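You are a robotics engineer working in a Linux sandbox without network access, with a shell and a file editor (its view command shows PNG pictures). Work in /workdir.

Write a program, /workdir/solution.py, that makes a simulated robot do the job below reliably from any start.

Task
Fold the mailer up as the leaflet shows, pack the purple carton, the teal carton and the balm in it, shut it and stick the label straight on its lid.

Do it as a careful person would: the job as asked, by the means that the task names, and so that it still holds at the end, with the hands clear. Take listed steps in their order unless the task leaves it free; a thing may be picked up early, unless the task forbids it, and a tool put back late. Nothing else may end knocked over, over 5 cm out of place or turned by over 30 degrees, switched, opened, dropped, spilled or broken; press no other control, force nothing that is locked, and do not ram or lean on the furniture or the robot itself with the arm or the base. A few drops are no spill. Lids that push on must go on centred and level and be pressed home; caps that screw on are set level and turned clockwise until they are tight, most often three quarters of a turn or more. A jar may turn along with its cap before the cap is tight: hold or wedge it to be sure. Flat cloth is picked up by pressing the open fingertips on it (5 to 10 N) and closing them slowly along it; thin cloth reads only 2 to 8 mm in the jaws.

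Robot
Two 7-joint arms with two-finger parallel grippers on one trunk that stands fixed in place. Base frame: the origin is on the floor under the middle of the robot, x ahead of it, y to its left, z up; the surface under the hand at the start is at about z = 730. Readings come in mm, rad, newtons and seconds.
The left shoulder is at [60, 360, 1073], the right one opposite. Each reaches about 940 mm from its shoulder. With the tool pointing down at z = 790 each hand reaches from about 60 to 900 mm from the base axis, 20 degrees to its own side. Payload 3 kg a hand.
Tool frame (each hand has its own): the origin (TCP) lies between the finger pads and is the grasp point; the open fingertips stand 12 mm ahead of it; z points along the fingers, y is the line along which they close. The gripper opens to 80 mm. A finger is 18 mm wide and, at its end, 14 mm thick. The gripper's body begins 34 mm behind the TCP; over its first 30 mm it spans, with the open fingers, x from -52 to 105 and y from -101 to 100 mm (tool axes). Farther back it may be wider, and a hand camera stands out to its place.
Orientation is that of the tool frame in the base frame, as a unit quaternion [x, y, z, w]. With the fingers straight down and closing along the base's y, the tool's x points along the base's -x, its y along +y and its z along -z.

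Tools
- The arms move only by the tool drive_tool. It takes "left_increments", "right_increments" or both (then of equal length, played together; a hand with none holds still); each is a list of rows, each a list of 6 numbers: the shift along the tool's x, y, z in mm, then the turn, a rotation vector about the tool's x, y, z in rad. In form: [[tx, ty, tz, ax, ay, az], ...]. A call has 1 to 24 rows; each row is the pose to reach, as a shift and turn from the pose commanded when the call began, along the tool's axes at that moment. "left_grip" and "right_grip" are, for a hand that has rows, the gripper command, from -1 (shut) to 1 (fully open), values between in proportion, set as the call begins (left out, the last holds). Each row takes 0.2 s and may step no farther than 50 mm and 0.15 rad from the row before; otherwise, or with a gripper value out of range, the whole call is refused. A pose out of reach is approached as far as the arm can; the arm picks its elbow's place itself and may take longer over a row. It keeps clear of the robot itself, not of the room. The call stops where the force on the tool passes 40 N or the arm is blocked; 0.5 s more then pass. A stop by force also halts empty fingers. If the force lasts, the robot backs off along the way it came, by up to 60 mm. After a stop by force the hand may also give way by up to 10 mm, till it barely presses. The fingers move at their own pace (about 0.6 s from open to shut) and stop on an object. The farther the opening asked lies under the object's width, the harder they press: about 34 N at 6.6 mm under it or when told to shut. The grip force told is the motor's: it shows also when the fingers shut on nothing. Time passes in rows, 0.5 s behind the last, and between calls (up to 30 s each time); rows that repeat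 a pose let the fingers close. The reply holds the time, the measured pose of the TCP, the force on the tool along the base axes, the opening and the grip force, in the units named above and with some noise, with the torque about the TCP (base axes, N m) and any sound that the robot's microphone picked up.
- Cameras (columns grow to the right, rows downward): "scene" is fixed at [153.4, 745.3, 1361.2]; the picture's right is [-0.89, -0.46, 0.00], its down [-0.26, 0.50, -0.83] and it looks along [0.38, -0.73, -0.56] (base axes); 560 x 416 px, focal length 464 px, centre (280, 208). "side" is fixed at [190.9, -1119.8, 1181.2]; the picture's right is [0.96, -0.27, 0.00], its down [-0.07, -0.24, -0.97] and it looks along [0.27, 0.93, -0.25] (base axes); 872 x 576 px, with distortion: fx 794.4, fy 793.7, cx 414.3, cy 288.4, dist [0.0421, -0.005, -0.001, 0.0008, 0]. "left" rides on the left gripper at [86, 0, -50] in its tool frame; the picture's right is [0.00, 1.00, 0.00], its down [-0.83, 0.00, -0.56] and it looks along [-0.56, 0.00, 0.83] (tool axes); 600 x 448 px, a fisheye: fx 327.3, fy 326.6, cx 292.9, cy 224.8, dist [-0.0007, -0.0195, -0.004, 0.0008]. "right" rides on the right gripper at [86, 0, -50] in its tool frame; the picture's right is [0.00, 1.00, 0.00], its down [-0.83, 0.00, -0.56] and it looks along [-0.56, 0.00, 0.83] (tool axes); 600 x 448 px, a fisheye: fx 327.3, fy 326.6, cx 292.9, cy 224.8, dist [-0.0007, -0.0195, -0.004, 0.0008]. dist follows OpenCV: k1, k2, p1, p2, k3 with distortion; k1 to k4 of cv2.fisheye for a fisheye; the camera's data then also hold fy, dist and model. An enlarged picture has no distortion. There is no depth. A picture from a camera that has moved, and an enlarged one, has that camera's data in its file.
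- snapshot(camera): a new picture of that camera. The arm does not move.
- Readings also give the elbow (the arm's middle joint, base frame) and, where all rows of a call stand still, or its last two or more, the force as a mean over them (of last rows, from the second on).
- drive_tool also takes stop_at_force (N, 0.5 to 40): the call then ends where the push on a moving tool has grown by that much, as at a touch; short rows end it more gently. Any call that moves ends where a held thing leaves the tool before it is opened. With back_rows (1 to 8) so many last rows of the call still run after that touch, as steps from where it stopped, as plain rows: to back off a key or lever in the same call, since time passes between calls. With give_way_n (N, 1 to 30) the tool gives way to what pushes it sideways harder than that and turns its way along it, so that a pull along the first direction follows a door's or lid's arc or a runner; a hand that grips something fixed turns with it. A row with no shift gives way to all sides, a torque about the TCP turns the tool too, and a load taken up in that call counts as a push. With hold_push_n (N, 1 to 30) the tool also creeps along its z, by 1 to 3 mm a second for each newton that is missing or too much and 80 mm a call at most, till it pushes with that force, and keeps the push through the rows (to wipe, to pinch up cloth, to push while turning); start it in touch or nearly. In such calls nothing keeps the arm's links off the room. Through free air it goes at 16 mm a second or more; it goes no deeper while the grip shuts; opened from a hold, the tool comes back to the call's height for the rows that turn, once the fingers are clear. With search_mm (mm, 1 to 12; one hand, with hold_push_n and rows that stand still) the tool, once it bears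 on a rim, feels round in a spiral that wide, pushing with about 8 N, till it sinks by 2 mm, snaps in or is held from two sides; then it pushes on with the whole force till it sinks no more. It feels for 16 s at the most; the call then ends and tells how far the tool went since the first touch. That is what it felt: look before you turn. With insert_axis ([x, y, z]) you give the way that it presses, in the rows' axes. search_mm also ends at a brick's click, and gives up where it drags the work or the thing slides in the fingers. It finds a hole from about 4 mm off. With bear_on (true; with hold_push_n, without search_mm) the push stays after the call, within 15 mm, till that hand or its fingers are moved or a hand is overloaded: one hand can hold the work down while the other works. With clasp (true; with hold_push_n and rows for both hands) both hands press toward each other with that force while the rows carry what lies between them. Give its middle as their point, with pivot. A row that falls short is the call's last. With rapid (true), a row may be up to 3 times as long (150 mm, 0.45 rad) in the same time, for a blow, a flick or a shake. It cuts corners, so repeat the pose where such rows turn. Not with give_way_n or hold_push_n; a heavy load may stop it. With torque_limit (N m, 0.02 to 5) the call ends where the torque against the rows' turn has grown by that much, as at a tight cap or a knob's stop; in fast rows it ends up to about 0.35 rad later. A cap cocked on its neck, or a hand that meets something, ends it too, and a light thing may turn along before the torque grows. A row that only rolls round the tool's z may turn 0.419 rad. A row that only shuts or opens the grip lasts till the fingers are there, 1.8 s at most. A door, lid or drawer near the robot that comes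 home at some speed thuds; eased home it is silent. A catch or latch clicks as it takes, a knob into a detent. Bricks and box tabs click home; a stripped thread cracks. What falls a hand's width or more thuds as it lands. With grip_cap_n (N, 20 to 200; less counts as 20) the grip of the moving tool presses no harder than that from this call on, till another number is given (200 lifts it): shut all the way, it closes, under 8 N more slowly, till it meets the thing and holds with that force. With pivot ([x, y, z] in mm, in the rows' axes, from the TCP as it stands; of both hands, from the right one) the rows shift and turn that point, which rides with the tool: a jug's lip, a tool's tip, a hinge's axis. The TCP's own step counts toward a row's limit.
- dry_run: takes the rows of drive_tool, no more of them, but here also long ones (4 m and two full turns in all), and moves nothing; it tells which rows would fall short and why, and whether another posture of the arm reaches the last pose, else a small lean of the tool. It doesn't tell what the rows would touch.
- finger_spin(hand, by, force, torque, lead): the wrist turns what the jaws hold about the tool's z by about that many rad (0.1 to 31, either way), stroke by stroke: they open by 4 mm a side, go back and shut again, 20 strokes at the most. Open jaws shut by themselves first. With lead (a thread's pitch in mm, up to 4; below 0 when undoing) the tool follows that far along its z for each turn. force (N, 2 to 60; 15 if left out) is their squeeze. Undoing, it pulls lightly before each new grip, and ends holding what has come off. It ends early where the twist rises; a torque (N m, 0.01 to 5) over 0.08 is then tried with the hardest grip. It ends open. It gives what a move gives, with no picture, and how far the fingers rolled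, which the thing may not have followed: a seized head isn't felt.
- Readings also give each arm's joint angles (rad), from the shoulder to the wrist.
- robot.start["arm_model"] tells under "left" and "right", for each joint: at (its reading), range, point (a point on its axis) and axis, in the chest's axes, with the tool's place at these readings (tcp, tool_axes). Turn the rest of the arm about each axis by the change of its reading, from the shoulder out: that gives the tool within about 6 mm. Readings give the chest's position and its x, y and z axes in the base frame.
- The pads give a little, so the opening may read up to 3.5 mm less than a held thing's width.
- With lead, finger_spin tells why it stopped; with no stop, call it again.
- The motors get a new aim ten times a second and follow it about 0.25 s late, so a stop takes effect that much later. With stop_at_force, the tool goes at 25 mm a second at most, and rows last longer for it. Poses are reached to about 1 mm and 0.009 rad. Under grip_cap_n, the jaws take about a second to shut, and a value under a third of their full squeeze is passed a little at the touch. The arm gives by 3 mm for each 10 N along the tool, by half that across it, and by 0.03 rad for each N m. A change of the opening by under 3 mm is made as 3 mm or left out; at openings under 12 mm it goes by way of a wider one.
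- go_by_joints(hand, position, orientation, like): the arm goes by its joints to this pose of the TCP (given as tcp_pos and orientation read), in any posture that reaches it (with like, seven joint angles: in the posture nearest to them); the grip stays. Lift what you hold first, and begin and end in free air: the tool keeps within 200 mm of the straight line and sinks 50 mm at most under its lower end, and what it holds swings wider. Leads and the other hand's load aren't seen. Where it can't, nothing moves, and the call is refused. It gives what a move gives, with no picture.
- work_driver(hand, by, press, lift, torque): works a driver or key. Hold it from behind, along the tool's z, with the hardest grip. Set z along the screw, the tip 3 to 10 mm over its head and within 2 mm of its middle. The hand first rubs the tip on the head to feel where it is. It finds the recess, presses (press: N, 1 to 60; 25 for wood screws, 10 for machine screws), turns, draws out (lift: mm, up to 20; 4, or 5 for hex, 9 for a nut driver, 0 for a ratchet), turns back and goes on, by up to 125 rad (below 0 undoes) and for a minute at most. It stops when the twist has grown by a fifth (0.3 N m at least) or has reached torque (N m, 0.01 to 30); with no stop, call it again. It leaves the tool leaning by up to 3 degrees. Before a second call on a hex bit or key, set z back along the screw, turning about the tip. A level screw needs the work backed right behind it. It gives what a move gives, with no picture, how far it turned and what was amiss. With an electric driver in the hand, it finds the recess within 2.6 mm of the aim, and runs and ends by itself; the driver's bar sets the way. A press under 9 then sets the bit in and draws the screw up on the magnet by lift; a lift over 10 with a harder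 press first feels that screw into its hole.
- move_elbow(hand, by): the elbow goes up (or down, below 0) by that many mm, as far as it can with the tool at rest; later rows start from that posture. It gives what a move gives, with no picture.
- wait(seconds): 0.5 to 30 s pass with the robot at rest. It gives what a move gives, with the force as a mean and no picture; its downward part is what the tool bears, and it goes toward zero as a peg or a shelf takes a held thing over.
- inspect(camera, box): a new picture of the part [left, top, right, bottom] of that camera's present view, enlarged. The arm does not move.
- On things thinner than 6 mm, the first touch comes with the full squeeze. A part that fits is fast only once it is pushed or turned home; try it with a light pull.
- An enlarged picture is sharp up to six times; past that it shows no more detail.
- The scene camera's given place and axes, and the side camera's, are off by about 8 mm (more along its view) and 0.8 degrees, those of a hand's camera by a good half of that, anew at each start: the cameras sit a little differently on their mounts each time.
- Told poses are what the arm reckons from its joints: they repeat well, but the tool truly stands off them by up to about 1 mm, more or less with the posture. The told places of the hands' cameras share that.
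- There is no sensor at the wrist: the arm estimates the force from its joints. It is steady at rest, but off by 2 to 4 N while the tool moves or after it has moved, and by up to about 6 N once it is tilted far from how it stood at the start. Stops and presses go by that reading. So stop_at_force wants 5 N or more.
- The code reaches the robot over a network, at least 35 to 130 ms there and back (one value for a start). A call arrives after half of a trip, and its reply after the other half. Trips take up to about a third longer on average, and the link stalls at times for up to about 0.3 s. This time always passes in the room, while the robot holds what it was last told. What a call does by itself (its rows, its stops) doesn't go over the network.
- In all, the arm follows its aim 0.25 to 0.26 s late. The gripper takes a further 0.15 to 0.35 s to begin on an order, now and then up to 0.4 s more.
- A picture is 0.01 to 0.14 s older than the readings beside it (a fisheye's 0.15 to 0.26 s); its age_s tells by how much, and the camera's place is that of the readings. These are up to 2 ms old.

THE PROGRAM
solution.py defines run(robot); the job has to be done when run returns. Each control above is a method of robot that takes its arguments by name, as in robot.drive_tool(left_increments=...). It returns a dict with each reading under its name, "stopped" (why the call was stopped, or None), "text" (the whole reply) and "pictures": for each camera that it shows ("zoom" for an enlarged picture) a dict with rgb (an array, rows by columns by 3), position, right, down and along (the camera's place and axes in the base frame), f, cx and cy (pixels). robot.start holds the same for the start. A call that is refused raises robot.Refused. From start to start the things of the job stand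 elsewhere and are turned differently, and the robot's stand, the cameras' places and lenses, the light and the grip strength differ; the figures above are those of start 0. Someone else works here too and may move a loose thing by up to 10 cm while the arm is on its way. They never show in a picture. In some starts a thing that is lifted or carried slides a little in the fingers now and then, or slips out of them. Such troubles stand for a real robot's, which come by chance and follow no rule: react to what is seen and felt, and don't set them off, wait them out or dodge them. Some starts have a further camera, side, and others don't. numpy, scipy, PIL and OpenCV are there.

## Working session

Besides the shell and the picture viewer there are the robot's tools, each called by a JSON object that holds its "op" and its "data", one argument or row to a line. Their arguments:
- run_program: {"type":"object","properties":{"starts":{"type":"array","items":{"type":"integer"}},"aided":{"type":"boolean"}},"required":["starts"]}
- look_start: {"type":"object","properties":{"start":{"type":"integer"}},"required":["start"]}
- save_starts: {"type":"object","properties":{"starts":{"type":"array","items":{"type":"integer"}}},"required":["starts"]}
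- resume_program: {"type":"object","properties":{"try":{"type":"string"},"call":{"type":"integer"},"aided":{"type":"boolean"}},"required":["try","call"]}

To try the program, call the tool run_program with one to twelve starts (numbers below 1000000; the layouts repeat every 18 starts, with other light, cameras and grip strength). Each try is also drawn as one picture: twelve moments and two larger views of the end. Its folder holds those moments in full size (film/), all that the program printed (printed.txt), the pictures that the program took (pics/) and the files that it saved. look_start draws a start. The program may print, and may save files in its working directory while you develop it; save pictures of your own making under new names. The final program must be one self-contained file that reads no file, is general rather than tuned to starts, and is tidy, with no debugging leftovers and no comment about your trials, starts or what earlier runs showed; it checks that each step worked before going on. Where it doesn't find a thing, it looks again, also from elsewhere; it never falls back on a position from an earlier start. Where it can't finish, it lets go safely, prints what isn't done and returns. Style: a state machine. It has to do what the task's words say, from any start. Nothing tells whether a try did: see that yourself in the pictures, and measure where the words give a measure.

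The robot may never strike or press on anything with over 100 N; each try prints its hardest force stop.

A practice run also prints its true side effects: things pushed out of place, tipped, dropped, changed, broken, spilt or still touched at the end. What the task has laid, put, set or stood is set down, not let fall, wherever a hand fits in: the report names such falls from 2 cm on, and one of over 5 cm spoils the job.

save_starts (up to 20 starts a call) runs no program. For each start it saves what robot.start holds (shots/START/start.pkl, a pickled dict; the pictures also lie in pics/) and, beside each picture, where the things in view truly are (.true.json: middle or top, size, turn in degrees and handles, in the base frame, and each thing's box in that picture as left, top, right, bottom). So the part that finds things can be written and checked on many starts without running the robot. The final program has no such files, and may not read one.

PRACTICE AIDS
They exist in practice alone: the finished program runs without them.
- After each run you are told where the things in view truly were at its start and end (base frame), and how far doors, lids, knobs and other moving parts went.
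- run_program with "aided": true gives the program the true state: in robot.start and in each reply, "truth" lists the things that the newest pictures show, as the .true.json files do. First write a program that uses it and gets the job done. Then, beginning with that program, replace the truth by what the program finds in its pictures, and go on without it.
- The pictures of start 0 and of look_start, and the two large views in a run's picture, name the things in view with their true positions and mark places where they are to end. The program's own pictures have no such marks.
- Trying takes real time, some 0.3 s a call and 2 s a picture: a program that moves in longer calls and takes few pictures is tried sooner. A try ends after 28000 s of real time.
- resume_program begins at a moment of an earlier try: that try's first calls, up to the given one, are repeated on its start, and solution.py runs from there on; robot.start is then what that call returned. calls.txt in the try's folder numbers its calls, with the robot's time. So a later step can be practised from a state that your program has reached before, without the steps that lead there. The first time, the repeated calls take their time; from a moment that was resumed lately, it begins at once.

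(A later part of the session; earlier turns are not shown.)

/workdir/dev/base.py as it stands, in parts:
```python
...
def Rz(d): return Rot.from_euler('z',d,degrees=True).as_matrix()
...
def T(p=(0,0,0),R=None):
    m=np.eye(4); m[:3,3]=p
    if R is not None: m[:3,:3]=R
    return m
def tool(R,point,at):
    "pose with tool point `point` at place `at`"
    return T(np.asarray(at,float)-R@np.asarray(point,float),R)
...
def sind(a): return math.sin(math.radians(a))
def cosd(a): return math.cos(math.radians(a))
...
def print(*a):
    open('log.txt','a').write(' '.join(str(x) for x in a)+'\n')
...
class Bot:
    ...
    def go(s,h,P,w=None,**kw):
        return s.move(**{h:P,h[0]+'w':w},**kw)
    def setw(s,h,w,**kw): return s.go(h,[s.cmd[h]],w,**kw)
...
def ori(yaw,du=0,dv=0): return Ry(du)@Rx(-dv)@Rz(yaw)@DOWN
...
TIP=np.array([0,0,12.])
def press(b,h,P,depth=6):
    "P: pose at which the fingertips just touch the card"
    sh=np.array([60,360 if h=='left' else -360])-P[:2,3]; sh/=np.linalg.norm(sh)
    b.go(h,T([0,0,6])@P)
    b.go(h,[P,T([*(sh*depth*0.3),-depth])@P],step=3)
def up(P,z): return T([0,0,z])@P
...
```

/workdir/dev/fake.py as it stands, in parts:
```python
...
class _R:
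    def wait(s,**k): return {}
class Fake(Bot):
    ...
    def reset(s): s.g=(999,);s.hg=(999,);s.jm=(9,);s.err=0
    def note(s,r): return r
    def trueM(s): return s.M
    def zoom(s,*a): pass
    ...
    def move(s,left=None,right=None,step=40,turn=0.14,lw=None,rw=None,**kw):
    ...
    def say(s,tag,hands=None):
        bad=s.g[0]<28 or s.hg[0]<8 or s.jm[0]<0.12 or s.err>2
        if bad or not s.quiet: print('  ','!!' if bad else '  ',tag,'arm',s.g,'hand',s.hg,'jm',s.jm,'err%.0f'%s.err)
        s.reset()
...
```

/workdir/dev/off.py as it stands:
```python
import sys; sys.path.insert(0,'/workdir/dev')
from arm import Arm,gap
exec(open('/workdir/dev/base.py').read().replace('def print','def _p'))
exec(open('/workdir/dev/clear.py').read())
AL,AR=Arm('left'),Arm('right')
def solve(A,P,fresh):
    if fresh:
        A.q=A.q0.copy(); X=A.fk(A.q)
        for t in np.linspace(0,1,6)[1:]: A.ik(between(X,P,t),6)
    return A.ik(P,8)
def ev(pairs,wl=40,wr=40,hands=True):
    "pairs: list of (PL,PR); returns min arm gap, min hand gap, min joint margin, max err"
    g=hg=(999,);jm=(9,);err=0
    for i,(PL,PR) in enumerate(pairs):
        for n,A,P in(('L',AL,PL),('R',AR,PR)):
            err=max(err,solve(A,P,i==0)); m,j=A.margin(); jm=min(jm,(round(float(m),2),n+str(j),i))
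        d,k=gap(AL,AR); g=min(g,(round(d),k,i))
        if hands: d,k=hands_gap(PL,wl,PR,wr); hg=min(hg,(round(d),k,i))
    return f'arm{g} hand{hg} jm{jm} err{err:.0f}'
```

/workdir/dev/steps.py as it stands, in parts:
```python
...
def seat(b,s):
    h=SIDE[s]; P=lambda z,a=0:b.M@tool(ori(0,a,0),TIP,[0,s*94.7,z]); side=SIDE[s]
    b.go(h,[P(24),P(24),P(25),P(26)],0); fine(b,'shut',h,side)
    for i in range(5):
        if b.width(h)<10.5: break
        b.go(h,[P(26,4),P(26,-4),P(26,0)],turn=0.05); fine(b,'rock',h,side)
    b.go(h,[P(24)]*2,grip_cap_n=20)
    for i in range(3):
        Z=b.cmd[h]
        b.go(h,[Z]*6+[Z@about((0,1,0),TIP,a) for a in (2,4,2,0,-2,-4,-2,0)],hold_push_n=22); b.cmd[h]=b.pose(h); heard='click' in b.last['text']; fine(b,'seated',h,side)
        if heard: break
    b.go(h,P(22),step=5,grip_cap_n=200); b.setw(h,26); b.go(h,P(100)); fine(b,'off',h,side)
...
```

```bash
cd /workdir; sed -i 's/hold_push_n=22/hold_push_n=26/' dev/steps.py; cat >> dev/steps.py <<'E'
def fold_tuck(b,top=130,hold=1):
    M=b.trueM(); w=50; v=40
    H=M@tool(ori(90,0,-22),[9,0,12],[158,-40,3])
    def P(a,r,dz=0,lean=4):
        return M@tool(ori(-90,lean),[0,w/2,12],[244+r*cosd(a)+1.5*sind(a),v,max(0.5,1.5+r*sind(a)-1.5*cosd(a)-dz)])
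    b.move(left=up(P(0,64),80),right=up(H,80),lw=w,rw=40)
    b.move(left=up(P(0,64),7),right=up(H,10),step=25); press(b,'right',H,11); b.say('hold')
    b.go('left',[P(0,62),P(0,51.5)],step=4); b.say('in')
    b.go('left',[P(a,51.5,-0.5) for a in (8,16,24,31)],step=5); b.say('s1')
    b.go('left',[P(22,55),P(14,63),P(0,63)],step=8); b.say('s1 off')
    b.go('left',[P(a,56-p,9) for a,p in ((10,3.5),(20,3.5),(32,3.5),(45,2),(60,1),(75,0))]+[P(90,56,12)],step=8); b.say('90')
    b.go('left',[P(a,44,0,0) for a in np.linspace(100,top,4)],step=8); b.say('top')
    if hold: b.note(b.r.wait(seconds=hold))
    b.go('left',[P(a,44,0,0) for a in (105,80,55)],step=16); b.say('rel')
    b.move(left=up(b.cmd['left'],70),right=up(H,90)); b.say('tuck done')
def pack(b,name,v):
    t=b.tr[name]; c=t['centre']; top=t['foot_top_z'][1]
    G=tool(ori(t['yaw']),TIP,[c[0],c[1],top-11]); D=b.M@tool(ori(0),TIP,[3,v,24.5])
    hi=lambda P:up(P,910-P[2,3])
    b.go('right',[hi(G),up(G,25)],42,grip_cap_n=20); b.go('right',G,step=10); b.setw('right',0); b.say('grip '+name)
    b.go('right',[up(G,30),hi(G),hi(D),up(D,30)]); b.go('right',D,step=10); b.say('down')
    b.setw('right',33); b.go('right',[up(D,30),hi(D)]); b.say('packed')
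def e2(a): return np.array([-cosd(a),sind(a)])
def lid_pt(g,th=0,r=0,a=0):
    p=np.array([61.5,64])+(120-a)*e2(g)+r*e2(g-th)
    return p+1.5*(e2(g-th+90) if r else e2(g+90))
def shut_lid(b,v=40,th=102):
    M=b.M; h='left'
    def F(g,t,w=40):
        d=g-t
        if d>0: p=lid_pt(g,t,44); y=-(w/2+13.2)
        else: p=lid_pt(g,t,31); y=-w/2
        return M@tool(ori(-90),[0,y,12],[p[0],v,p[1]])
    def roof(g,t,a):
        p,q=lid_pt(g,t,31),lid_pt(g,a=a); d=q-p; m=(p+q)/2
        return M@tool(ori(-90,-math.degrees(math.atan2(d[1],d[0]))),TIP,[m[0],v,m[1]]),np.linalg.norm(d)
    G=M@tool(ori(0,-20),TIP,[-38,-94.7,40])
    S=F(173,45)
    b.move(left=up(S,60),right=G@T([0,0,-70]),lw=40,rw=30,grip_cap_n=200); b.move(left=S,right=G,step=15); b.setw('right',0); b.go('right',up(G,-2)); b.say('hold')
    for A in (((173,70),(172,90)),((165,97),(155,th),(145,th)),((130,th),(115,th),(th+1,th)),((th-1,th),(90,th))):
        b.go(h,[F(*a) for a in A],step=10); b.say(f'g={A[-1][0]}')
    b.setw('right',26); P=G@T([0,0,-42]); b.go('right',[P,T(M[:3,:3]@[-20,-60,15])@P,T(M[:3,:3]@[-20,-170,110])@P]); b.say('free')
    b.go(h,[F(g,th+2) for g in (80,70,60)],step=10); b.say('g=60')
    for g,t,a in ((50,107,34),(40,112,45),(33,114,45),(27,114,45),(20,112,45)):
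        P,w=roof(g,t,a); b.go(h,P,w,step=5); b.say(f'g={g} w={w:.0f}')
        if g in(33,20): b.zoom('side',[0,0,70],300)
    q=lid_pt(19,a=45); R=lambda q,w:M@tool(ori(-90),[0,w/2,12],[q[0],v,q[1]])
    b.go(h,R(q,w),step=5); b.say('upright')
    b.go(h,[R(lid_pt(g,a=48),64) for g in (19,18,14,10,5,0,-2)],64,step=4); b.say('shut')
    b.note(b.r.wait(seconds=3)); b.say('held')
    b.go(h,R(lid_pt(3,a=48),64),step=2); b.say('ease'); b.go(h,up(b.cmd[h],90)); b.say('off'); b.note(b.r.wait(seconds=5)); b.zoom('side',[0,0,70],300); b.say('rest')
E
cat > /tmp/t.py <<'E'
exec(open('/workdir/dev/fake.py').read())
def fine(b,*a): b.say(a[0])
for c in ((449,162),(480,60),(480,250),(430,50)):
    print(c); b=Fake(T([*c,730],Rz(0)),True)
    b.move(left=T([480,330,1040],ori(0)),right=T([500,-250,1000],ori(0))); b.reset()
    shut_lid(b)
for c in ((449,162),(335,65),(335,250),(380,15),(390,160),(430,70)):
    print('tuck',c); b=Fake(T([*c,730],Rz(0)),True)
    b.move(left=b.M@T([0,130,100],ori(-90)),right=b.M@T([0,-130,100],ori(90))); b.reset()
    fold_tuck(b)
E
python3 /tmp/t.py
```

```text
(449, 162)
(480, 60)
   !! hold arm (115, (5, 5)) hand (155, 'body/body') jm (0.11, 'r7') err0
   !! free arm (64, (5, 6)) hand (46, 'body/body') jm (0.07, 'r4') err0
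(480, 250)
(430, 50)
   !! hold arm (100, (5, 5)) hand (155, 'body/body') jm (0.0, 'r7') err15
   !! free arm (68, (5, 6)) hand (46, 'body/body') jm (0.0, 'r4') err64
tuck (449, 162)
   !! hold arm (12, (5, 6)) hand (15, 'box/body') jm (0.44, 'l4') err0
   !! in arm (17, (5, 6)) hand (15, 'box/body') jm (0.79, 'l2') err0
   !! s1 arm (19, (5, 6)) hand (15, 'box/body') jm (0.84, 'l2') err0
   !! s1 off arm (19, (5, 6)) hand (17, 'box/body') jm (0.79, 'l2') err0
   !! 90 arm (17, (5, 6)) hand (15, 'box/body') jm (0.82, 'l2') err0
   !! top arm (41, (5, 6)) hand (4, 'box/box') jm (1.04, 'l4') err0
   !! tuck done arm (15, (5, 6)) hand (13, 'box/body') jm (0.79, 'r2') err0
tuck (335, 65)
   !! top arm (49, (7, 7)) hand (4, 'box/box') jm (0.78, 'l4') err0
tuck (335, 250)
   !! hold arm (6, (5, 6)) hand (15, 'box/body') jm (0.06, 'l4') err0
   !! in arm (8, (5, 6)) hand (15, 'box/body') jm (0.92, 'l4') err0
   !! s1 arm (10, (5, 6)) hand (16, 'box/body') jm (0.88, 'l4') err0
   !! s1 off arm (12, (5, 6)) hand (17, 'box/body') jm (0.91, 'l4') err0
   !! 90 arm (8, (5, 6)) hand (15, 'box/body') jm (0.71, 'l4') err0
   !! top arm (27, (5, 6)) hand (4, 'box/box') jm (0.57, 'l4') err0
   !! rel arm (17, (5, 6)) hand (15, 'box/box') jm (0.63, 'l4') err0
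   !! tuck done arm (2, (5, 6)) hand (13, 'box/body') jm (0.72, 'l4') err0
tuck (380, 15)
   !! top arm (49, (7, 7)) hand (4, 'box/box') jm (1.02, 'l4') err0
tuck (390, 160)
   !! hold arm (15, (5, 6)) hand (15, 'box/body') jm (0.26, 'l4') err0
   !! in arm (20, (5, 6)) hand (15, 'box/body') jm (0.93, 'l2') err0
   !! s1 arm (22, (5, 6)) hand (15, 'box/body') jm (0.97, 'l2') err0
   !! s1 off arm (22, (5, 6)) hand (17, 'box/body') jm (0.93, 'l2') err0
   !! 90 arm (20, (5, 6)) hand (15, 'box/body') jm (0.96, 'l2') err0
   !! top arm (45, (5, 6)) hand (4, 'box/box') jm (0.83, 'l4') err0
   !! tuck done arm (19, (5, 6)) hand (13, 'box/body') jm (0.87, 'r6') err0
tuck (430, 70)
   !! hold arm (24, (5, 6)) hand (15, 'box/body') jm (0.47, 'l4') err0
   !! top arm (49, (7, 7)) hand (4, 'box/box') jm (1.04, 'l2') err0
```

```bash
cd /workdir && ls && ls dev && cat dev/base.py
```

```text
dev
pics
runs
shots
solution.py
start0
v
arm.py
base.py
cam.py
clear.py
fake.py
last.sh
mk.sh
mont.py
off.py
steps.py
tops.py
import numpy as np, cv2, math, time
np.set_printoptions(suppress=True,linewidth=200,formatter={'float_kind':lambda x:'%.1f'%x})
from scipy.spatial.transform import Rotation as Rot

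DOWN=np.diag([-1.,1,-1])
def Rz(d): return Rot.from_euler('z',d,degrees=True).as_matrix()
def Ry(d): return Rot.from_euler('y',d,degrees=True).as_matrix()
def Rx(d): return Rot.from_euler('x',d,degrees=True).as_matrix()
def T(p=(0,0,0),R=None):
    m=np.eye(4); m[:3,3]=p
    if R is not None: m[:3,:3]=R
    return m
def tool(R,point,at):
    "pose with tool point `point` at place `at`"
    return T(np.asarray(at,float)-R@np.asarray(point,float),R)
inv=np.linalg.inv
def sind(a): return math.sin(math.radians(a))
def cosd(a): return math.cos(math.radians(a))
def grip(w): return float(np.clip(w/40-1,-1,1))
HANDS=('left','right')
KNOWN=['t','chest position','chest axes']+[h+x for h in HANDS for x in ('_tcp_pos','_orientation','_ft_force','_wrist_torque','_gripper_width','_gripper_force','_joint angles','_elbow'," joints allow a turn about the tool's z of")]
def print(*a):
    open('log.txt','a').write(' '.join(str(x) for x in a)+'\n')
def between(A,B,t):
    rv=Rot.from_matrix(A[:3,:3].T@B[:3,:3]).as_rotvec()
    return T(A[:3,3]+(B[:3,3]-A[:3,3])*t,A[:3,:3]@Rot.from_rotvec(rv*t).as_matrix())
def apart(A,B):
    return np.linalg.norm(A[:3,3]-B[:3,3]),Rot.from_matrix(A[:3,:3].T@B[:3,:3]).magnitude()
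class Bot:
    def __init__(s,robot):
        s.r=robot; s.last=robot.start
        s.cmd={h:s.pose(h) for h in HANDS}
        s.tr={}; s.note(robot.start); s.M=np.eye(4)
    def note(s,r):
        if 'left_tcp_pos' in r: s.last=r
        s.fresh=[t['name'] for t in r.get('truth',[])]
        for t in r.get('truth',[]): s.tr[t['name']]=t
        return r
    def pose(s,h): return T(s.last[h+'_tcp_pos'],Rot.from_quat(s.last[h+'_orientation']).as_matrix())
    def force(s,h): return np.array(s.last[h+'_ft_force'])
    def width(s,h): return s.last[h+'_gripper_width']
    def move(s,left=None,right=None,step=40,turn=0.14,lw=None,rw=None,**kw):
        paths={h:([p] if isinstance(p,np.ndarray) else list(p)) for h,p in zip(HANDS,(left,right)) if p is not None}
        n=max(len(p) for p in paths.values())
        for p in paths.values(): p+= [p[-1]]*(n-len(p))
        rows={h:[] for h in paths}; prev={h:s.cmd[h] for h in paths}
        for k in range(n):
            m=1
            for h in paths:
                d,a=apart(prev[h],paths[h][k]); m=max(m,math.ceil(d/step),math.ceil(a/turn))
            for h in paths:
                rows[h]+=[between(prev[h],paths[h][k],j/m) for j in range(1,m+1)]; prev[h]=paths[h][k]
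        N=len(next(iter(rows.values())))
        for i in range(0,N,24):
            a=dict(kw)
            for h in rows:
                I=inv(s.cmd[h])
                a[h+'_increments']=[[float(x) for x in list((I@P)[:3,3])+list(Rot.from_matrix((I@P)[:3,:3]).as_rotvec())] for P in rows[h][i:i+24]]
            if lw is not None: a['left_grip']=grip(lw)
            if rw is not None: a['right_grip']=grip(rw)
            s.note(s.r.drive_tool(**a))
            for h in rows: s.cmd[h]=rows[h][i:i+24][-1]
            for line in s.last['text'].split('\n'):
                if line.split(':')[0] not in KNOWN and 'stops so far' not in line and 'ruth' not in line and 'mean force' not in line: print('  TEXT',line[:200])
            if 'out of reach' in s.last['text']:
                for h in rows:
                    if apart(s.cmd[h],s.pose(h))[0]>12: s.cmd[h]=s.pose(h)
                raise RuntimeError('reach')
            if s.last['stopped']:
                for h in (HANDS if 'force on the tool passed' in s.last['text'] else rows): s.cmd[h]=s.pose(h)
                break
        return s.last
    def go(s,h,P,w=None,**kw):
        return s.move(**{h:P,h[0]+'w':w},**kw)
    def setw(s,h,w,**kw): return s.go(h,[s.cmd[h]],w,**kw)
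    def settle(s,h,P,n=2,tol=0.3):
        s.go(h,P)
        for _ in range(n):
            Q=s.pose(h); d,a=apart(P,Q)
            if d<tol and a<0.003: break
            s.go(h,P@inv(Q)@s.cmd[h])
        s.cmd[h]=P.copy()
    # practice only
    def trueM(s):
        t=s.tr['mailer']; s.M=T([t['centre'][0],t['centre'][1],730],Rz(t['yaw']+90)); return s.M
    def angles(s):
        return ' '.join('%s=%.0f'%(''.join(w[0] for w in n.split()[1:]).upper(),s.tr[n]['now']) for n in sorted(s.fresh) if abs(s.tr[n].get('now',0))>1.5)
    def say(s,tag,hands=HANDS):
        I=inv(s.M); t=s.tr.get('mailer',{})
        c=(I@np.append(t.get('centre',[0,0,0]),1))[:3]
        o=f"[{s.last['t']:.0f}] {tag}: {s.angles()} | M {c[0]:.0f},{c[1]:.0f},{c[2]:.0f} {t.get('yaw')} t{t.get('tilt')}"
        for h in hands:
            o+=f" | {h[0].upper()} {np.round((I@s.pose(h))[:3,3]).astype(int)} d{np.round(I[:3,:3]@(s.cmd[h][:3,3]-s.pose(h)[:3,3]),1)} F{np.round(I[:3,:3]@s.force(h)).astype(int)} w{s.width(h):.0f}"
        print(o+(s.check() if hasattr(s,'check') else ''))
    def zoom(s,c,P,size=300):
        pic=s.r.start['pictures'].get(c) if c in('side','scene') and c in s.r.start.get('pictures',{}) else None
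        if pic is None:
            if not hasattr(s,'fixed'): s.fixed={}
            if c not in s.fixed or c in HANDS: s.fixed[c]=s.r.snapshot(camera=c)['pictures'][c]
            pic=s.fixed[c]
        W=(s.M@np.append(P,1))[:3]
        uv=project(pic,W); r=size/2*pic['f']/np.linalg.norm(W-pic['position'])
        H,Wd=pic['rgb'].shape[:2]
        box=[max(0,uv[0]-r),max(0,uv[1]-r*.7),min(Wd-1,uv[0]+r),min(H-1,uv[1]+r*.7)]
        return s.note(s.r.inspect(camera=c,box=[int(x) for x in box]))
    def snap(s,c): return s.note(s.r.snapshot(camera=c))['pictures'][c]
def project(pic,P):
    P=np.asarray(P,float)-np.asarray(pic['position'])
    x,y,z=P@np.asarray(pic['right']),P@np.asarray(pic['down']),P@np.asarray(pic['along'])
    f=pic['f'];fy=pic.get('fy',f);m=pic.get('model')
    if m=='fisheye':
        r=np.hypot(x,y)+1e-9; t=np.arctan2(r,z); k=pic['dist']
        td=t*(1+k[0]*t**2+k[1]*t**4+k[2]*t**6+k[3]*t**8)
        td=np.where(t>1.35,9,td)
        a,b=x/r*td,y/r*td
    else:
        z=np.maximum(z,1e-3)
        a,b=x/z,y/z
        if m:
            k1,k2,p1,p2,k3=pic['dist']; r2=a*a+b*b; s=1+k1*r2+k2*r2*r2+k3*r2**3
            a,b=a*s+2*p1*a*b+p2*(r2+2*a*a),b*s+p1*(r2+2*b*b)+2*p2*a*b
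    return np.stack([f*a+pic['cx'],fy*b+pic['cy']],-1)

def ori(yaw,du=0,dv=0): return Ry(du)@Rx(-dv)@Rz(yaw)@DOWN
SIDE={1:'left',-1:'right'}
TIP=np.array([0,0,12.])
def press(b,h,P,depth=6):
    "P: pose at which the fingertips just touch the card"
    sh=np.array([60,360 if h=='left' else -360])-P[:2,3]; sh/=np.linalg.norm(sh)
    b.go(h,T([0,0,6])@P)
    b.go(h,[P,T([*(sh*depth*0.3),-depth])@P],step=3)
def up(P,z): return T([0,0,z])@P
def both(f): return dict(left=f(1),right=f(-1))
def drag(b,M2):
    M=b.trueM()
    def two(M,z): return dict(left=M@tool(ori(-90),TIP,[0,130,z]),right=M@tool(ori(90),TIP,[0,-130,z]))
    b.move(**two(M,100),lw=40,rw=40)
    b.move(**two(M,10))
    b.move(**two(M,-1),step=3)
    b.move(**two(M2,-1),step=8,turn=0.03); b.say('dragged')
    b.move(**two(M2,100)); M=b.trueM(); print(M[:3,3],b.tr['mailer']['yaw'])
def dry(b,**paths):
    a={}
    for h,p in paths.items():
        I=inv(b.cmd[h]); a[h+'_increments']=[[float(x) for x in list((I@P)[:3,3])+list(Rot.from_matrix((I@P)[:3,:3]).as_rotvec())] for P in p]
    r=b.r.dry_run(**a); return r
```

```bash
cd /workdir && cat dev/steps.py
```

```text
def mark(b,name): print(f'--- {name} done at t={b.last["t"]:.1f}')
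EAR=dict(u=85,v=95,L=57,pre=4.5,tilt=-8,r=44)
WING=dict(u=198,v=87,L=54,pre=6.5,tilt=0,r=42)
def raise_pair(b,F):
    M=b.trueM(); w=60
    def L(s,a,pre): return M@tool(ori(0,0,s*4),[0,s*w/2,12],[F['u'],s*(F['v']+(F['L']-pre)*cosd(a)+1.5*sind(a)),(F['L']-pre)*sind(a)+0.5])
    b.move(**both(lambda s:[up(L(s,0,-6),45),up(L(s,0,-6),6)]),lw=w,rw=w)
    b.move(**both(lambda s:[L(s,0,-6),L(s,0,F['pre'])]),step=4); b.say('in')
    b.move(**both(lambda s:[L(s,a,F['pre']) for a in (8,16,24,31)]),step=5); b.say('s1')
    b.move(**both(lambda s:[L(s,20,1),L(s,12,-8),up(L(s,12,-8),35)]),step=12); b.say('s1 off')
def crease_pair(b,F,hold=0):
    M=b.M
    def P(s,a,r,dz=12,lean=0):
        return M@tool(ori(-90*s,F['tilt']*min(1,a/90),s*lean),[-9,0,12],[F['u'],s*(F['v']+r*cosd(a)+1.5*sind(a)),max(1,1.5+r*sind(a)-1.5*cosd(a)-dz)])
    L=F['L']
    b.move(**both(lambda s:[up(P(s,0,L+6),60),up(P(s,0,L+6),8)]),lw=0,rw=0); b.move(**both(lambda s:P(s,0,L+6)),step=4); b.say('ready')
    b.move(**both(lambda s:[P(s,a,L-p) for a,p in ((5,1),(15,2),(30,2),(45,1),(60,0),(75,0))]+[P(s,90,L,L-F['r'])]),step=8); b.say('90')
    b.move(**both(lambda s:[P(s,a,F['r'],0,(a-90)*.2) for a in range(100,171,10)]),step=8); b.say('170')
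    if hold: b.note(b.r.wait(seconds=hold)); b.say('held')
    b.move(**both(lambda s:[P(s,a,F['r'],0,(a-90)*.2) for a in range(160,79,-20)]),step=16); b.say('rel')
    b.move(**both(lambda s:up(b.cmd[SIDE[s]],40)))
def front_wall(b,top=152,hold=6):
    M=b.trueM(); w=56; lean=12
    H=M@tool(ori(-90,-2,22),[9,0,12],[92,55,4])
    def P(a,pre=0):
        r=np.interp(a,[78,110],[55.5,46])
        if a<=78: d,r=7,62.5-pre
        else: d=0
        return M@tool(ori(90,-lean,-15),[0,w/2,12-d],[-61.5-r*cosd(a)-1.5*sind(a),-42,1.5+r*sind(a)-1.5*cosd(a)])
    b.move(left=up(H,80),right=up(P(0,-8),80),lw=80,rw=w)
    b.move(left=up(H,8),right=up(P(0,-8),20)); press(b,'left',H,8); b.say('hold')
    b.go('right',[P(0,-8),P(0,0),P(0,3)],step=8); b.say('in')
    for A in ((5,10),(15,20,30),(40,50,60),(70,78,90,100),(110,120,130),(top,)):
        b.go('right',[P(a,np.interp(a,[0,15,45],[3,3,0])) for a in A],step=8); b.say(f'a={A[-1]}')
    b.note(b.r.wait(seconds=hold))
    b.go('right',[P(a) for a in range(top-15,79,-15)]+[P(70,-6)],step=14); b.say('rel')
    b.move(left=up(H,100),right=up(b.cmd['right'],80)); b.say('up')

def about(axis,point,a): return tool(Rot.from_rotvec(np.radians(a)*np.array(axis,float)).as_matrix(),point,point)
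def wall_tilt(k,a): return about((0,k,0),(k*61.5,0,1.5),90-a)
def front_grip(s,v,a=88,out=0,z=36):
    return wall_tilt(-1,a)@tool(ori(-90*s,0,s*out),TIP,[-61.5,v,z])
def hold_front(b,s,v,a=88,out=0,z=36):
    h=SIDE[s]; G=b.M@front_grip(s,v,a,out,z)
    b.go(h,[up(G,70)],44); b.go(h,G,step=15); b.setw(h,0); b.say('hold front')
    return G
def let_go(b,h,w=30,z=80):
    b.setw(h,w); P=b.cmd[h]; b.go(h,[P@T([0,0,-35]),up(P@T([0,0,-35]),z-35)])
def park(b,s):
    b.go(SIDE[s],b.M@tool(ori(-45*s),TIP,[-20,s*260,230]))
def lid_pose(a,beta): return about((0,-1,0),(61.5,0,1.5),a)@about((0,-1,0),(124,0,1.5),beta-a)
def back_wall(b,d=52,lean=24,hv=-42,top=150,hold=7):
    M=b.trueM(); h,o='left','right'
    G=tool(ori(0,lean),TIP,[124+d,87,21]); H=M@tool(ori(0,-6),[9,0,12],[-27,hv,3])
    b.move(left=up(M@G,80),right=up(H,100),lw=40,rw=80)
    b.go(o,up(H,10),step=20); press(b,o,H,10); b.say('hold')
    b.go(h,M@G,step=15); b.setw(h,0); b.say('wing')
    for A in ((8,16,24),(32,40,50),(65,80,100),(115,128,140),(top,)):
        b.go(h,[M@lid_pose(a,0)@G for a in A],step=8); b.say(f'a={A[-1]}')
    b.note(b.r.wait(seconds=hold)); b.say('held')
    b.go(h,[M@lid_pose(*a)@G for a in((130,0),(110,0),(90,0))],step=10); b.say('back')
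    let_go(b,h); b.go(o,up(H,110)); b.say('off')
def hold_side(b,s):
    H=b.M@tool(ori(-90*s,0,-s*6),[-9,0,12],[0,s*183,3]); h=SIDE[s]
    b.go(h,[up(H,110),up(H,12)],80); press(b,h,H,8); b.say('hold side'); return H
def ear(b,s,k,top=140,hold=5,a0=None):
    h=SIDE[s]; r=34
    yaw,lean,start={(1,1):(-90,12,0),(-1,1):(90,12,0),(-1,-1):(90,0,-4),(1,-1):(90,0,14)}[s,k]
    G=tool(ori(yaw,0,s*lean),TIP,[k*61.5,s*(95+r),40])
    P=lambda t,a=87:b.M@wall_tilt(k,a)@about((0,0,s*k),(k*61.5,s*95,0),t)@G
    a0=a0 or (76 if k>0 else 86)
    b.go(h,up(P(start,a0),75),60); b.go(h,P(start,a0),step=15); b.setw(h,0); b.say(f'ear {s} {k}')
    b.go(h,[P(t) for t in np.linspace(start,top,9)],turn=0.13); b.say('twisted')
    b.note(b.r.wait(seconds=hold))
    b.go(h,[P(t) for t in np.linspace(top,84,4)]); let_go(b,h,24); b.say('ear done')
def ears(b,s):
    H=hold_side(b,-s); ear(b,s,-1); ear(b,s,1); b.go(SIDE[-s],up(H,110))
def dirv(a): return np.array([cosd(a),sind(a)])
def chain(a,f,r=61.5): return np.array([98.4,1.5])+62.6*dirv(a)+7*dirv(a+f/2)+r*dirv(a+f)
def lift_sides(b,hold=5):
    M=b.trueM(); w=50
    def L(s,a,f,pre=0,over=0,lean=4):
        e=chain(a,f,61.5-pre-over)+1.5*dirv(a+f-90)
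        return M@tool(ori(0,0,s*lean),[0,s*w/2,12],[0,s*e[0],e[1]+0.5])
    b.move(**both(lambda s:[up(L(s,0,0,-8),90),up(L(s,0,0,-8),8)]),lw=w,rw=w)
    b.move(**both(lambda s:[L(s,0,0,-8),L(s,0,0,5)]),step=4); b.say('in')
    for A in (((3,3,5,0,4),(6,6,5,0,4),(10,10,5,0,4)),((15,15,5,1,4),(22,20,4,2,5),(30,26,3,4,6)),((38,34,0,9,8),(46,42,0,11,10)),((54,52,0,12,14),(60,58,0,12,18))):
        b.move(**both(lambda s:[L(s,*a) for a in A]),step=6); b.say(f'{A[-1]}')
    b.note(b.r.wait(seconds=hold))
    b.move(**both(lambda s:[L(s,*a) for a in((46,42,0,11,10),(34,32,0,10,8),(26,24,-4,8,8))]),step=12); b.say('rel')
    b.move(**both(lambda s:up(b.cmd[SIDE[s]],70)))
def tip_box(b,s,hs=None,v=45,top=84,hold=6,lean=0):
    hs=hs or s; h=SIDE[hs]; M=b.M
    G=front_grip(hs,-s*v,87,lean*hs*s,17)
    b.go(h,up(M@G,90),40); b.go(h,[up(M@G,12)],step=20); b.go(h,M@G,step=6); b.setw(h,0); b.say('grip')
    P=lambda a:M@up(about((-s,0,0),(0,s*98.4,1.5),a)@G,-2*min(1,a/20))
    for A in ((8,16,24),(32,40,48),(56,64,72),(78,top)):
        b.go(h,[P(a) for a in A],step=14); b.say(f'roll {A[-1]}')
    b.note(b.r.wait(seconds=hold))
    b.go(h,[P(a) for a in np.linspace(top,0,11)[1:]],step=22); b.say('down')
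    let_go(b,h,30,100); b.say('off')
def hold_back(b,s,a0=68,beta=-20,to=91):
    h=SIDE[s]; G=tool(ori(0,22),TIP,[124+54,s*87,22])
    P=lambda a,be:b.M@lid_pose(a,be)@G
    b.go(h,up(P(a0,beta),70),40); b.go(h,P(a0,beta),step=15); b.setw(h,0); b.say('wing')
    b.go(h,P(to,beta+to-a0),step=8); b.say('back up')
def roll_side(b,s,helper=None,release=None,u=0):
    h=SIDE[s]; M=b.M
    def F(a,f,r,gap,lean,back):
        e=chain(a,f,r)+1.5*dirv(a+f-90)
        return M@tool(ori(0,0,s*lean),[0,-s*(gap/2+13.2*back),12],[u,s*e[0],e[1]])
    S=F(30,0,64,0,0,1)
    b.go(h,[up(S,80),S],0,grip_cap_n=200); b.say('ready')
    b.go(h,[F(39,0,50,0,0,1),F(55,2,50,0,4,1),F(70,6,51,0,8,1),F(85,12,52,0,12,1)],step=8); b.say('p1')
    b.go(h,[F(87,30,52,64,15,1),F(87,45,52,64,15,1),F(87,60,52,64,15,1)],64,step=6); b.say('p2')
    if helper: helper()
    b.go(h,[F(87,78,39,64,15,0),F(87,92,39,64,15,0),F(88,105,39,64,15,0)],step=5); b.say('p3')
    for f,r,g,lean in ((120,40,50,12),(135,41,41,9),(150,41,33,6),(165,40,23,2)):
        b.go(h,[F(89,f,r,g,lean,0)]*2,g,step=6); b.say(f'f={f}')
        if f==135 and release: release()
    seat(b,s)
def seat(b,s):
    h=SIDE[s]; P=lambda z,a=0:b.M@tool(ori(0,a,0),TIP,[0,s*94.7,z]); side=SIDE[s]
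    b.go(h,[P(24),P(24),P(25),P(26)],0); fine(b,'shut',h,side)
    for i in range(5):
        if b.width(h)<10.5: break
        b.go(h,[P(26,4),P(26,-4),P(26,0)],turn=0.05); fine(b,'rock',h,side)
    b.go(h,[P(24)]*2,grip_cap_n=20)
    for i in range(3):
        Z=b.cmd[h]
        b.go(h,[Z]*6+[Z@about((0,1,0),TIP,a) for a in (2,4,2,0,-2,-4,-2,0)],hold_push_n=26); b.cmd[h]=b.pose(h); heard='click' in b.last['text']; fine(b,'seated',h,side)
        if heard: break
    b.go(h,P(22),step=5,grip_cap_n=200); b.setw(h,26); b.go(h,P(100)); fine(b,'off',h,side)
def odd(b):
    print('   odd:',[k for k in b.last if k not in KNOWN and k not in('stopped','text','truth','pictures')],[round(b.last[h+'_gripper_force']) for h in HANDS])
def fine(b,tag,h,side='right'):
    b.snap('side' if side=='right' else 'scene'); I=inv(b.M)
    g=lambda n:b.tr.get('mailer '+n,{}).get('now') if 'mailer '+n in b.fresh else None
    print(f"[{b.last['t']:.1f}] {tag}: out {g(side+' outer wall')} top {g(side+' wall top')} in {g(side+' inner wall')} F {g('front wall')} B {g('back wall')} |",(I@b.pose(h))[:3,3],'d',I[:3,:3]@(b.cmd[h][:3,3]-b.pose(h)[:3,3]),'F',I[:3,:3]@b.force(h),'w',b.width(h),b.last[h+'_gripper_force'],[l for l in b.last['text'].split('\n') if l.split(':')[0] not in KNOWN and 'ruth' not in l and 'mean' not in l][:4])
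def step_aside(b,s,w=30,rise=40):
    h=SIDE[s]; b.setw(h,w); P=b.cmd[h]@T([0,0,-rise])
    b.go(h,[P,T(b.M[:3,:3]@[0,s*60,15])@P,T(b.M[:3,:3]@[0,s*170,110])@P])
def fold_tuck(b,top=130,hold=1):
    M=b.trueM(); w=50; v=40
    H=M@tool(ori(90,0,-22),[9,0,12],[158,-40,3])
    def P(a,r,dz=0,lean=4):
        return M@tool(ori(-90,lean),[0,w/2,12],[244+r*cosd(a)+1.5*sind(a),v,max(0.5,1.5+r*sind(a)-1.5*cosd(a)-dz)])
    b.move(left=up(P(0,64),80),right=up(H,80),lw=w,rw=40)
    b.move(left=up(P(0,64),7),right=up(H,10),step=25); press(b,'right',H,11); b.say('hold')
    b.go('left',[P(0,62),P(0,51.5)],step=4); b.say('in')
    b.go('left',[P(a,51.5,-0.5) for a in (8,16,24,31)],step=5); b.say('s1')
    b.go('left',[P(22,55),P(14,63),P(0,63)],step=8); b.say('s1 off')
    b.go('left',[P(a,56-p,9) for a,p in ((10,3.5),(20,3.5),(32,3.5),(45,2),(60,1),(75,0))]+[P(90,56,12)],step=8); b.say('90')
    b.go('left',[P(a,44,0,0) for a in np.linspace(100,top,4)],step=8); b.say('top')
    if hold: b.note(b.r.wait(seconds=hold))
    b.go('left',[P(a,44,0,0) for a in (105,80,55)],step=16); b.say('rel')
    b.move(left=up(b.cmd['left'],70),right=up(H,90)); b.say('tuck done')
def pack(b,name,v):
    t=b.tr[name]; c=t['centre']; top=t['foot_top_z'][1]
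    G=tool(ori(t['yaw']),TIP,[c[0],c[1],top-11]); D=b.M@tool(ori(0),TIP,[3,v,24.5])
    hi=lambda P:up(P,910-P[2,3])
    b.go('right',[hi(G),up(G,25)],42,grip_cap_n=20); b.go('right',G,step=10); b.setw('right',0); b.say('grip '+name)
    b.go('right',[up(G,30),hi(G),hi(D),up(D,30)]); b.go('right',D,step=10); b.say('down')
    b.setw('right',33); b.go('right',[up(D,30),hi(D)]); b.say('packed')
def e2(a): return np.array([-cosd(a),sind(a)])
def lid_pt(g,th=0,r=0,a=0):
    p=np.array([61.5,64])+(120-a)*e2(g)+r*e2(g-th)
    return p+1.5*(e2(g-th+90) if r else e2(g+90))
def shut_lid(b,v=40,th=102):
    M=b.M; h='left'
    def F(g,t,w=40):
        d=g-t
        if d>0: p=lid_pt(g,t,44); y=-(w/2+13.2)
        else: p=lid_pt(g,t,31); y=-w/2
        return M@tool(ori(-90),[0,y,12],[p[0],v,p[1]])
    def roof(g,t,a):
        p,q=lid_pt(g,t,31),lid_pt(g,a=a); d=q-p; m=(p+q)/2
        return M@tool(ori(-90,-math.degrees(math.atan2(d[1],d[0]))),TIP,[m[0],v,m[1]]),np.linalg.norm(d)
    G=M@tool(ori(0,-20),TIP,[-38,-94.7,40])
    S=F(173,45)
    b.move(left=up(S,60),right=G@T([0,0,-70]),lw=40,rw=30,grip_cap_n=200); b.move(left=S,right=G,step=15); b.setw('right',0); b.go('right',up(G,-2)); b.say('hold')
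    for A in (((173,70),(172,90)),((165,97),(155,th),(145,th)),((130,th),(115,th),(th+1,th)),((th-1,th),(90,th))):
        b.go(h,[F(*a) for a in A],step=10); b.say(f'g={A[-1][0]}')
    b.setw('right',26); P=G@T([0,0,-42]); b.go('right',[P,T(M[:3,:3]@[-20,-60,15])@P,T(M[:3,:3]@[-20,-170,110])@P]); b.say('free')
    b.go(h,[F(g,th+2) for g in (80,70,60)],step=10); b.say('g=60')
    for g,t,a in ((50,107,34),(40,112,45),(33,114,45),(27,114,45),(20,112,45)):
        P,w=roof(g,t,a); b.go(h,P,w,step=5); b.say(f'g={g} w={w:.0f}')
        if g in(33,20): b.zoom('side',[0,0,70],300)
    q=lid_pt(19,a=45); R=lambda q,w:M@tool(ori(-90),[0,w/2,12],[q[0],v,q[1]])
    b.go(h,R(q,w),step=5); b.say('upright')
    b.go(h,[R(lid_pt(g,a=48),64) for g in (19,18,14,10,5,0,-2)],64,step=4); b.say('shut')
    b.note(b.r.wait(seconds=3)); b.say('held')
    b.go(h,R(lid_pt(3,a=48),64),step=2); b.say('ease'); b.go(h,up(b.cmd[h],90)); b.say('off'); b.note(b.r.wait(seconds=5)); b.zoom('side',[0,0,70],300); b.say('rest')
```

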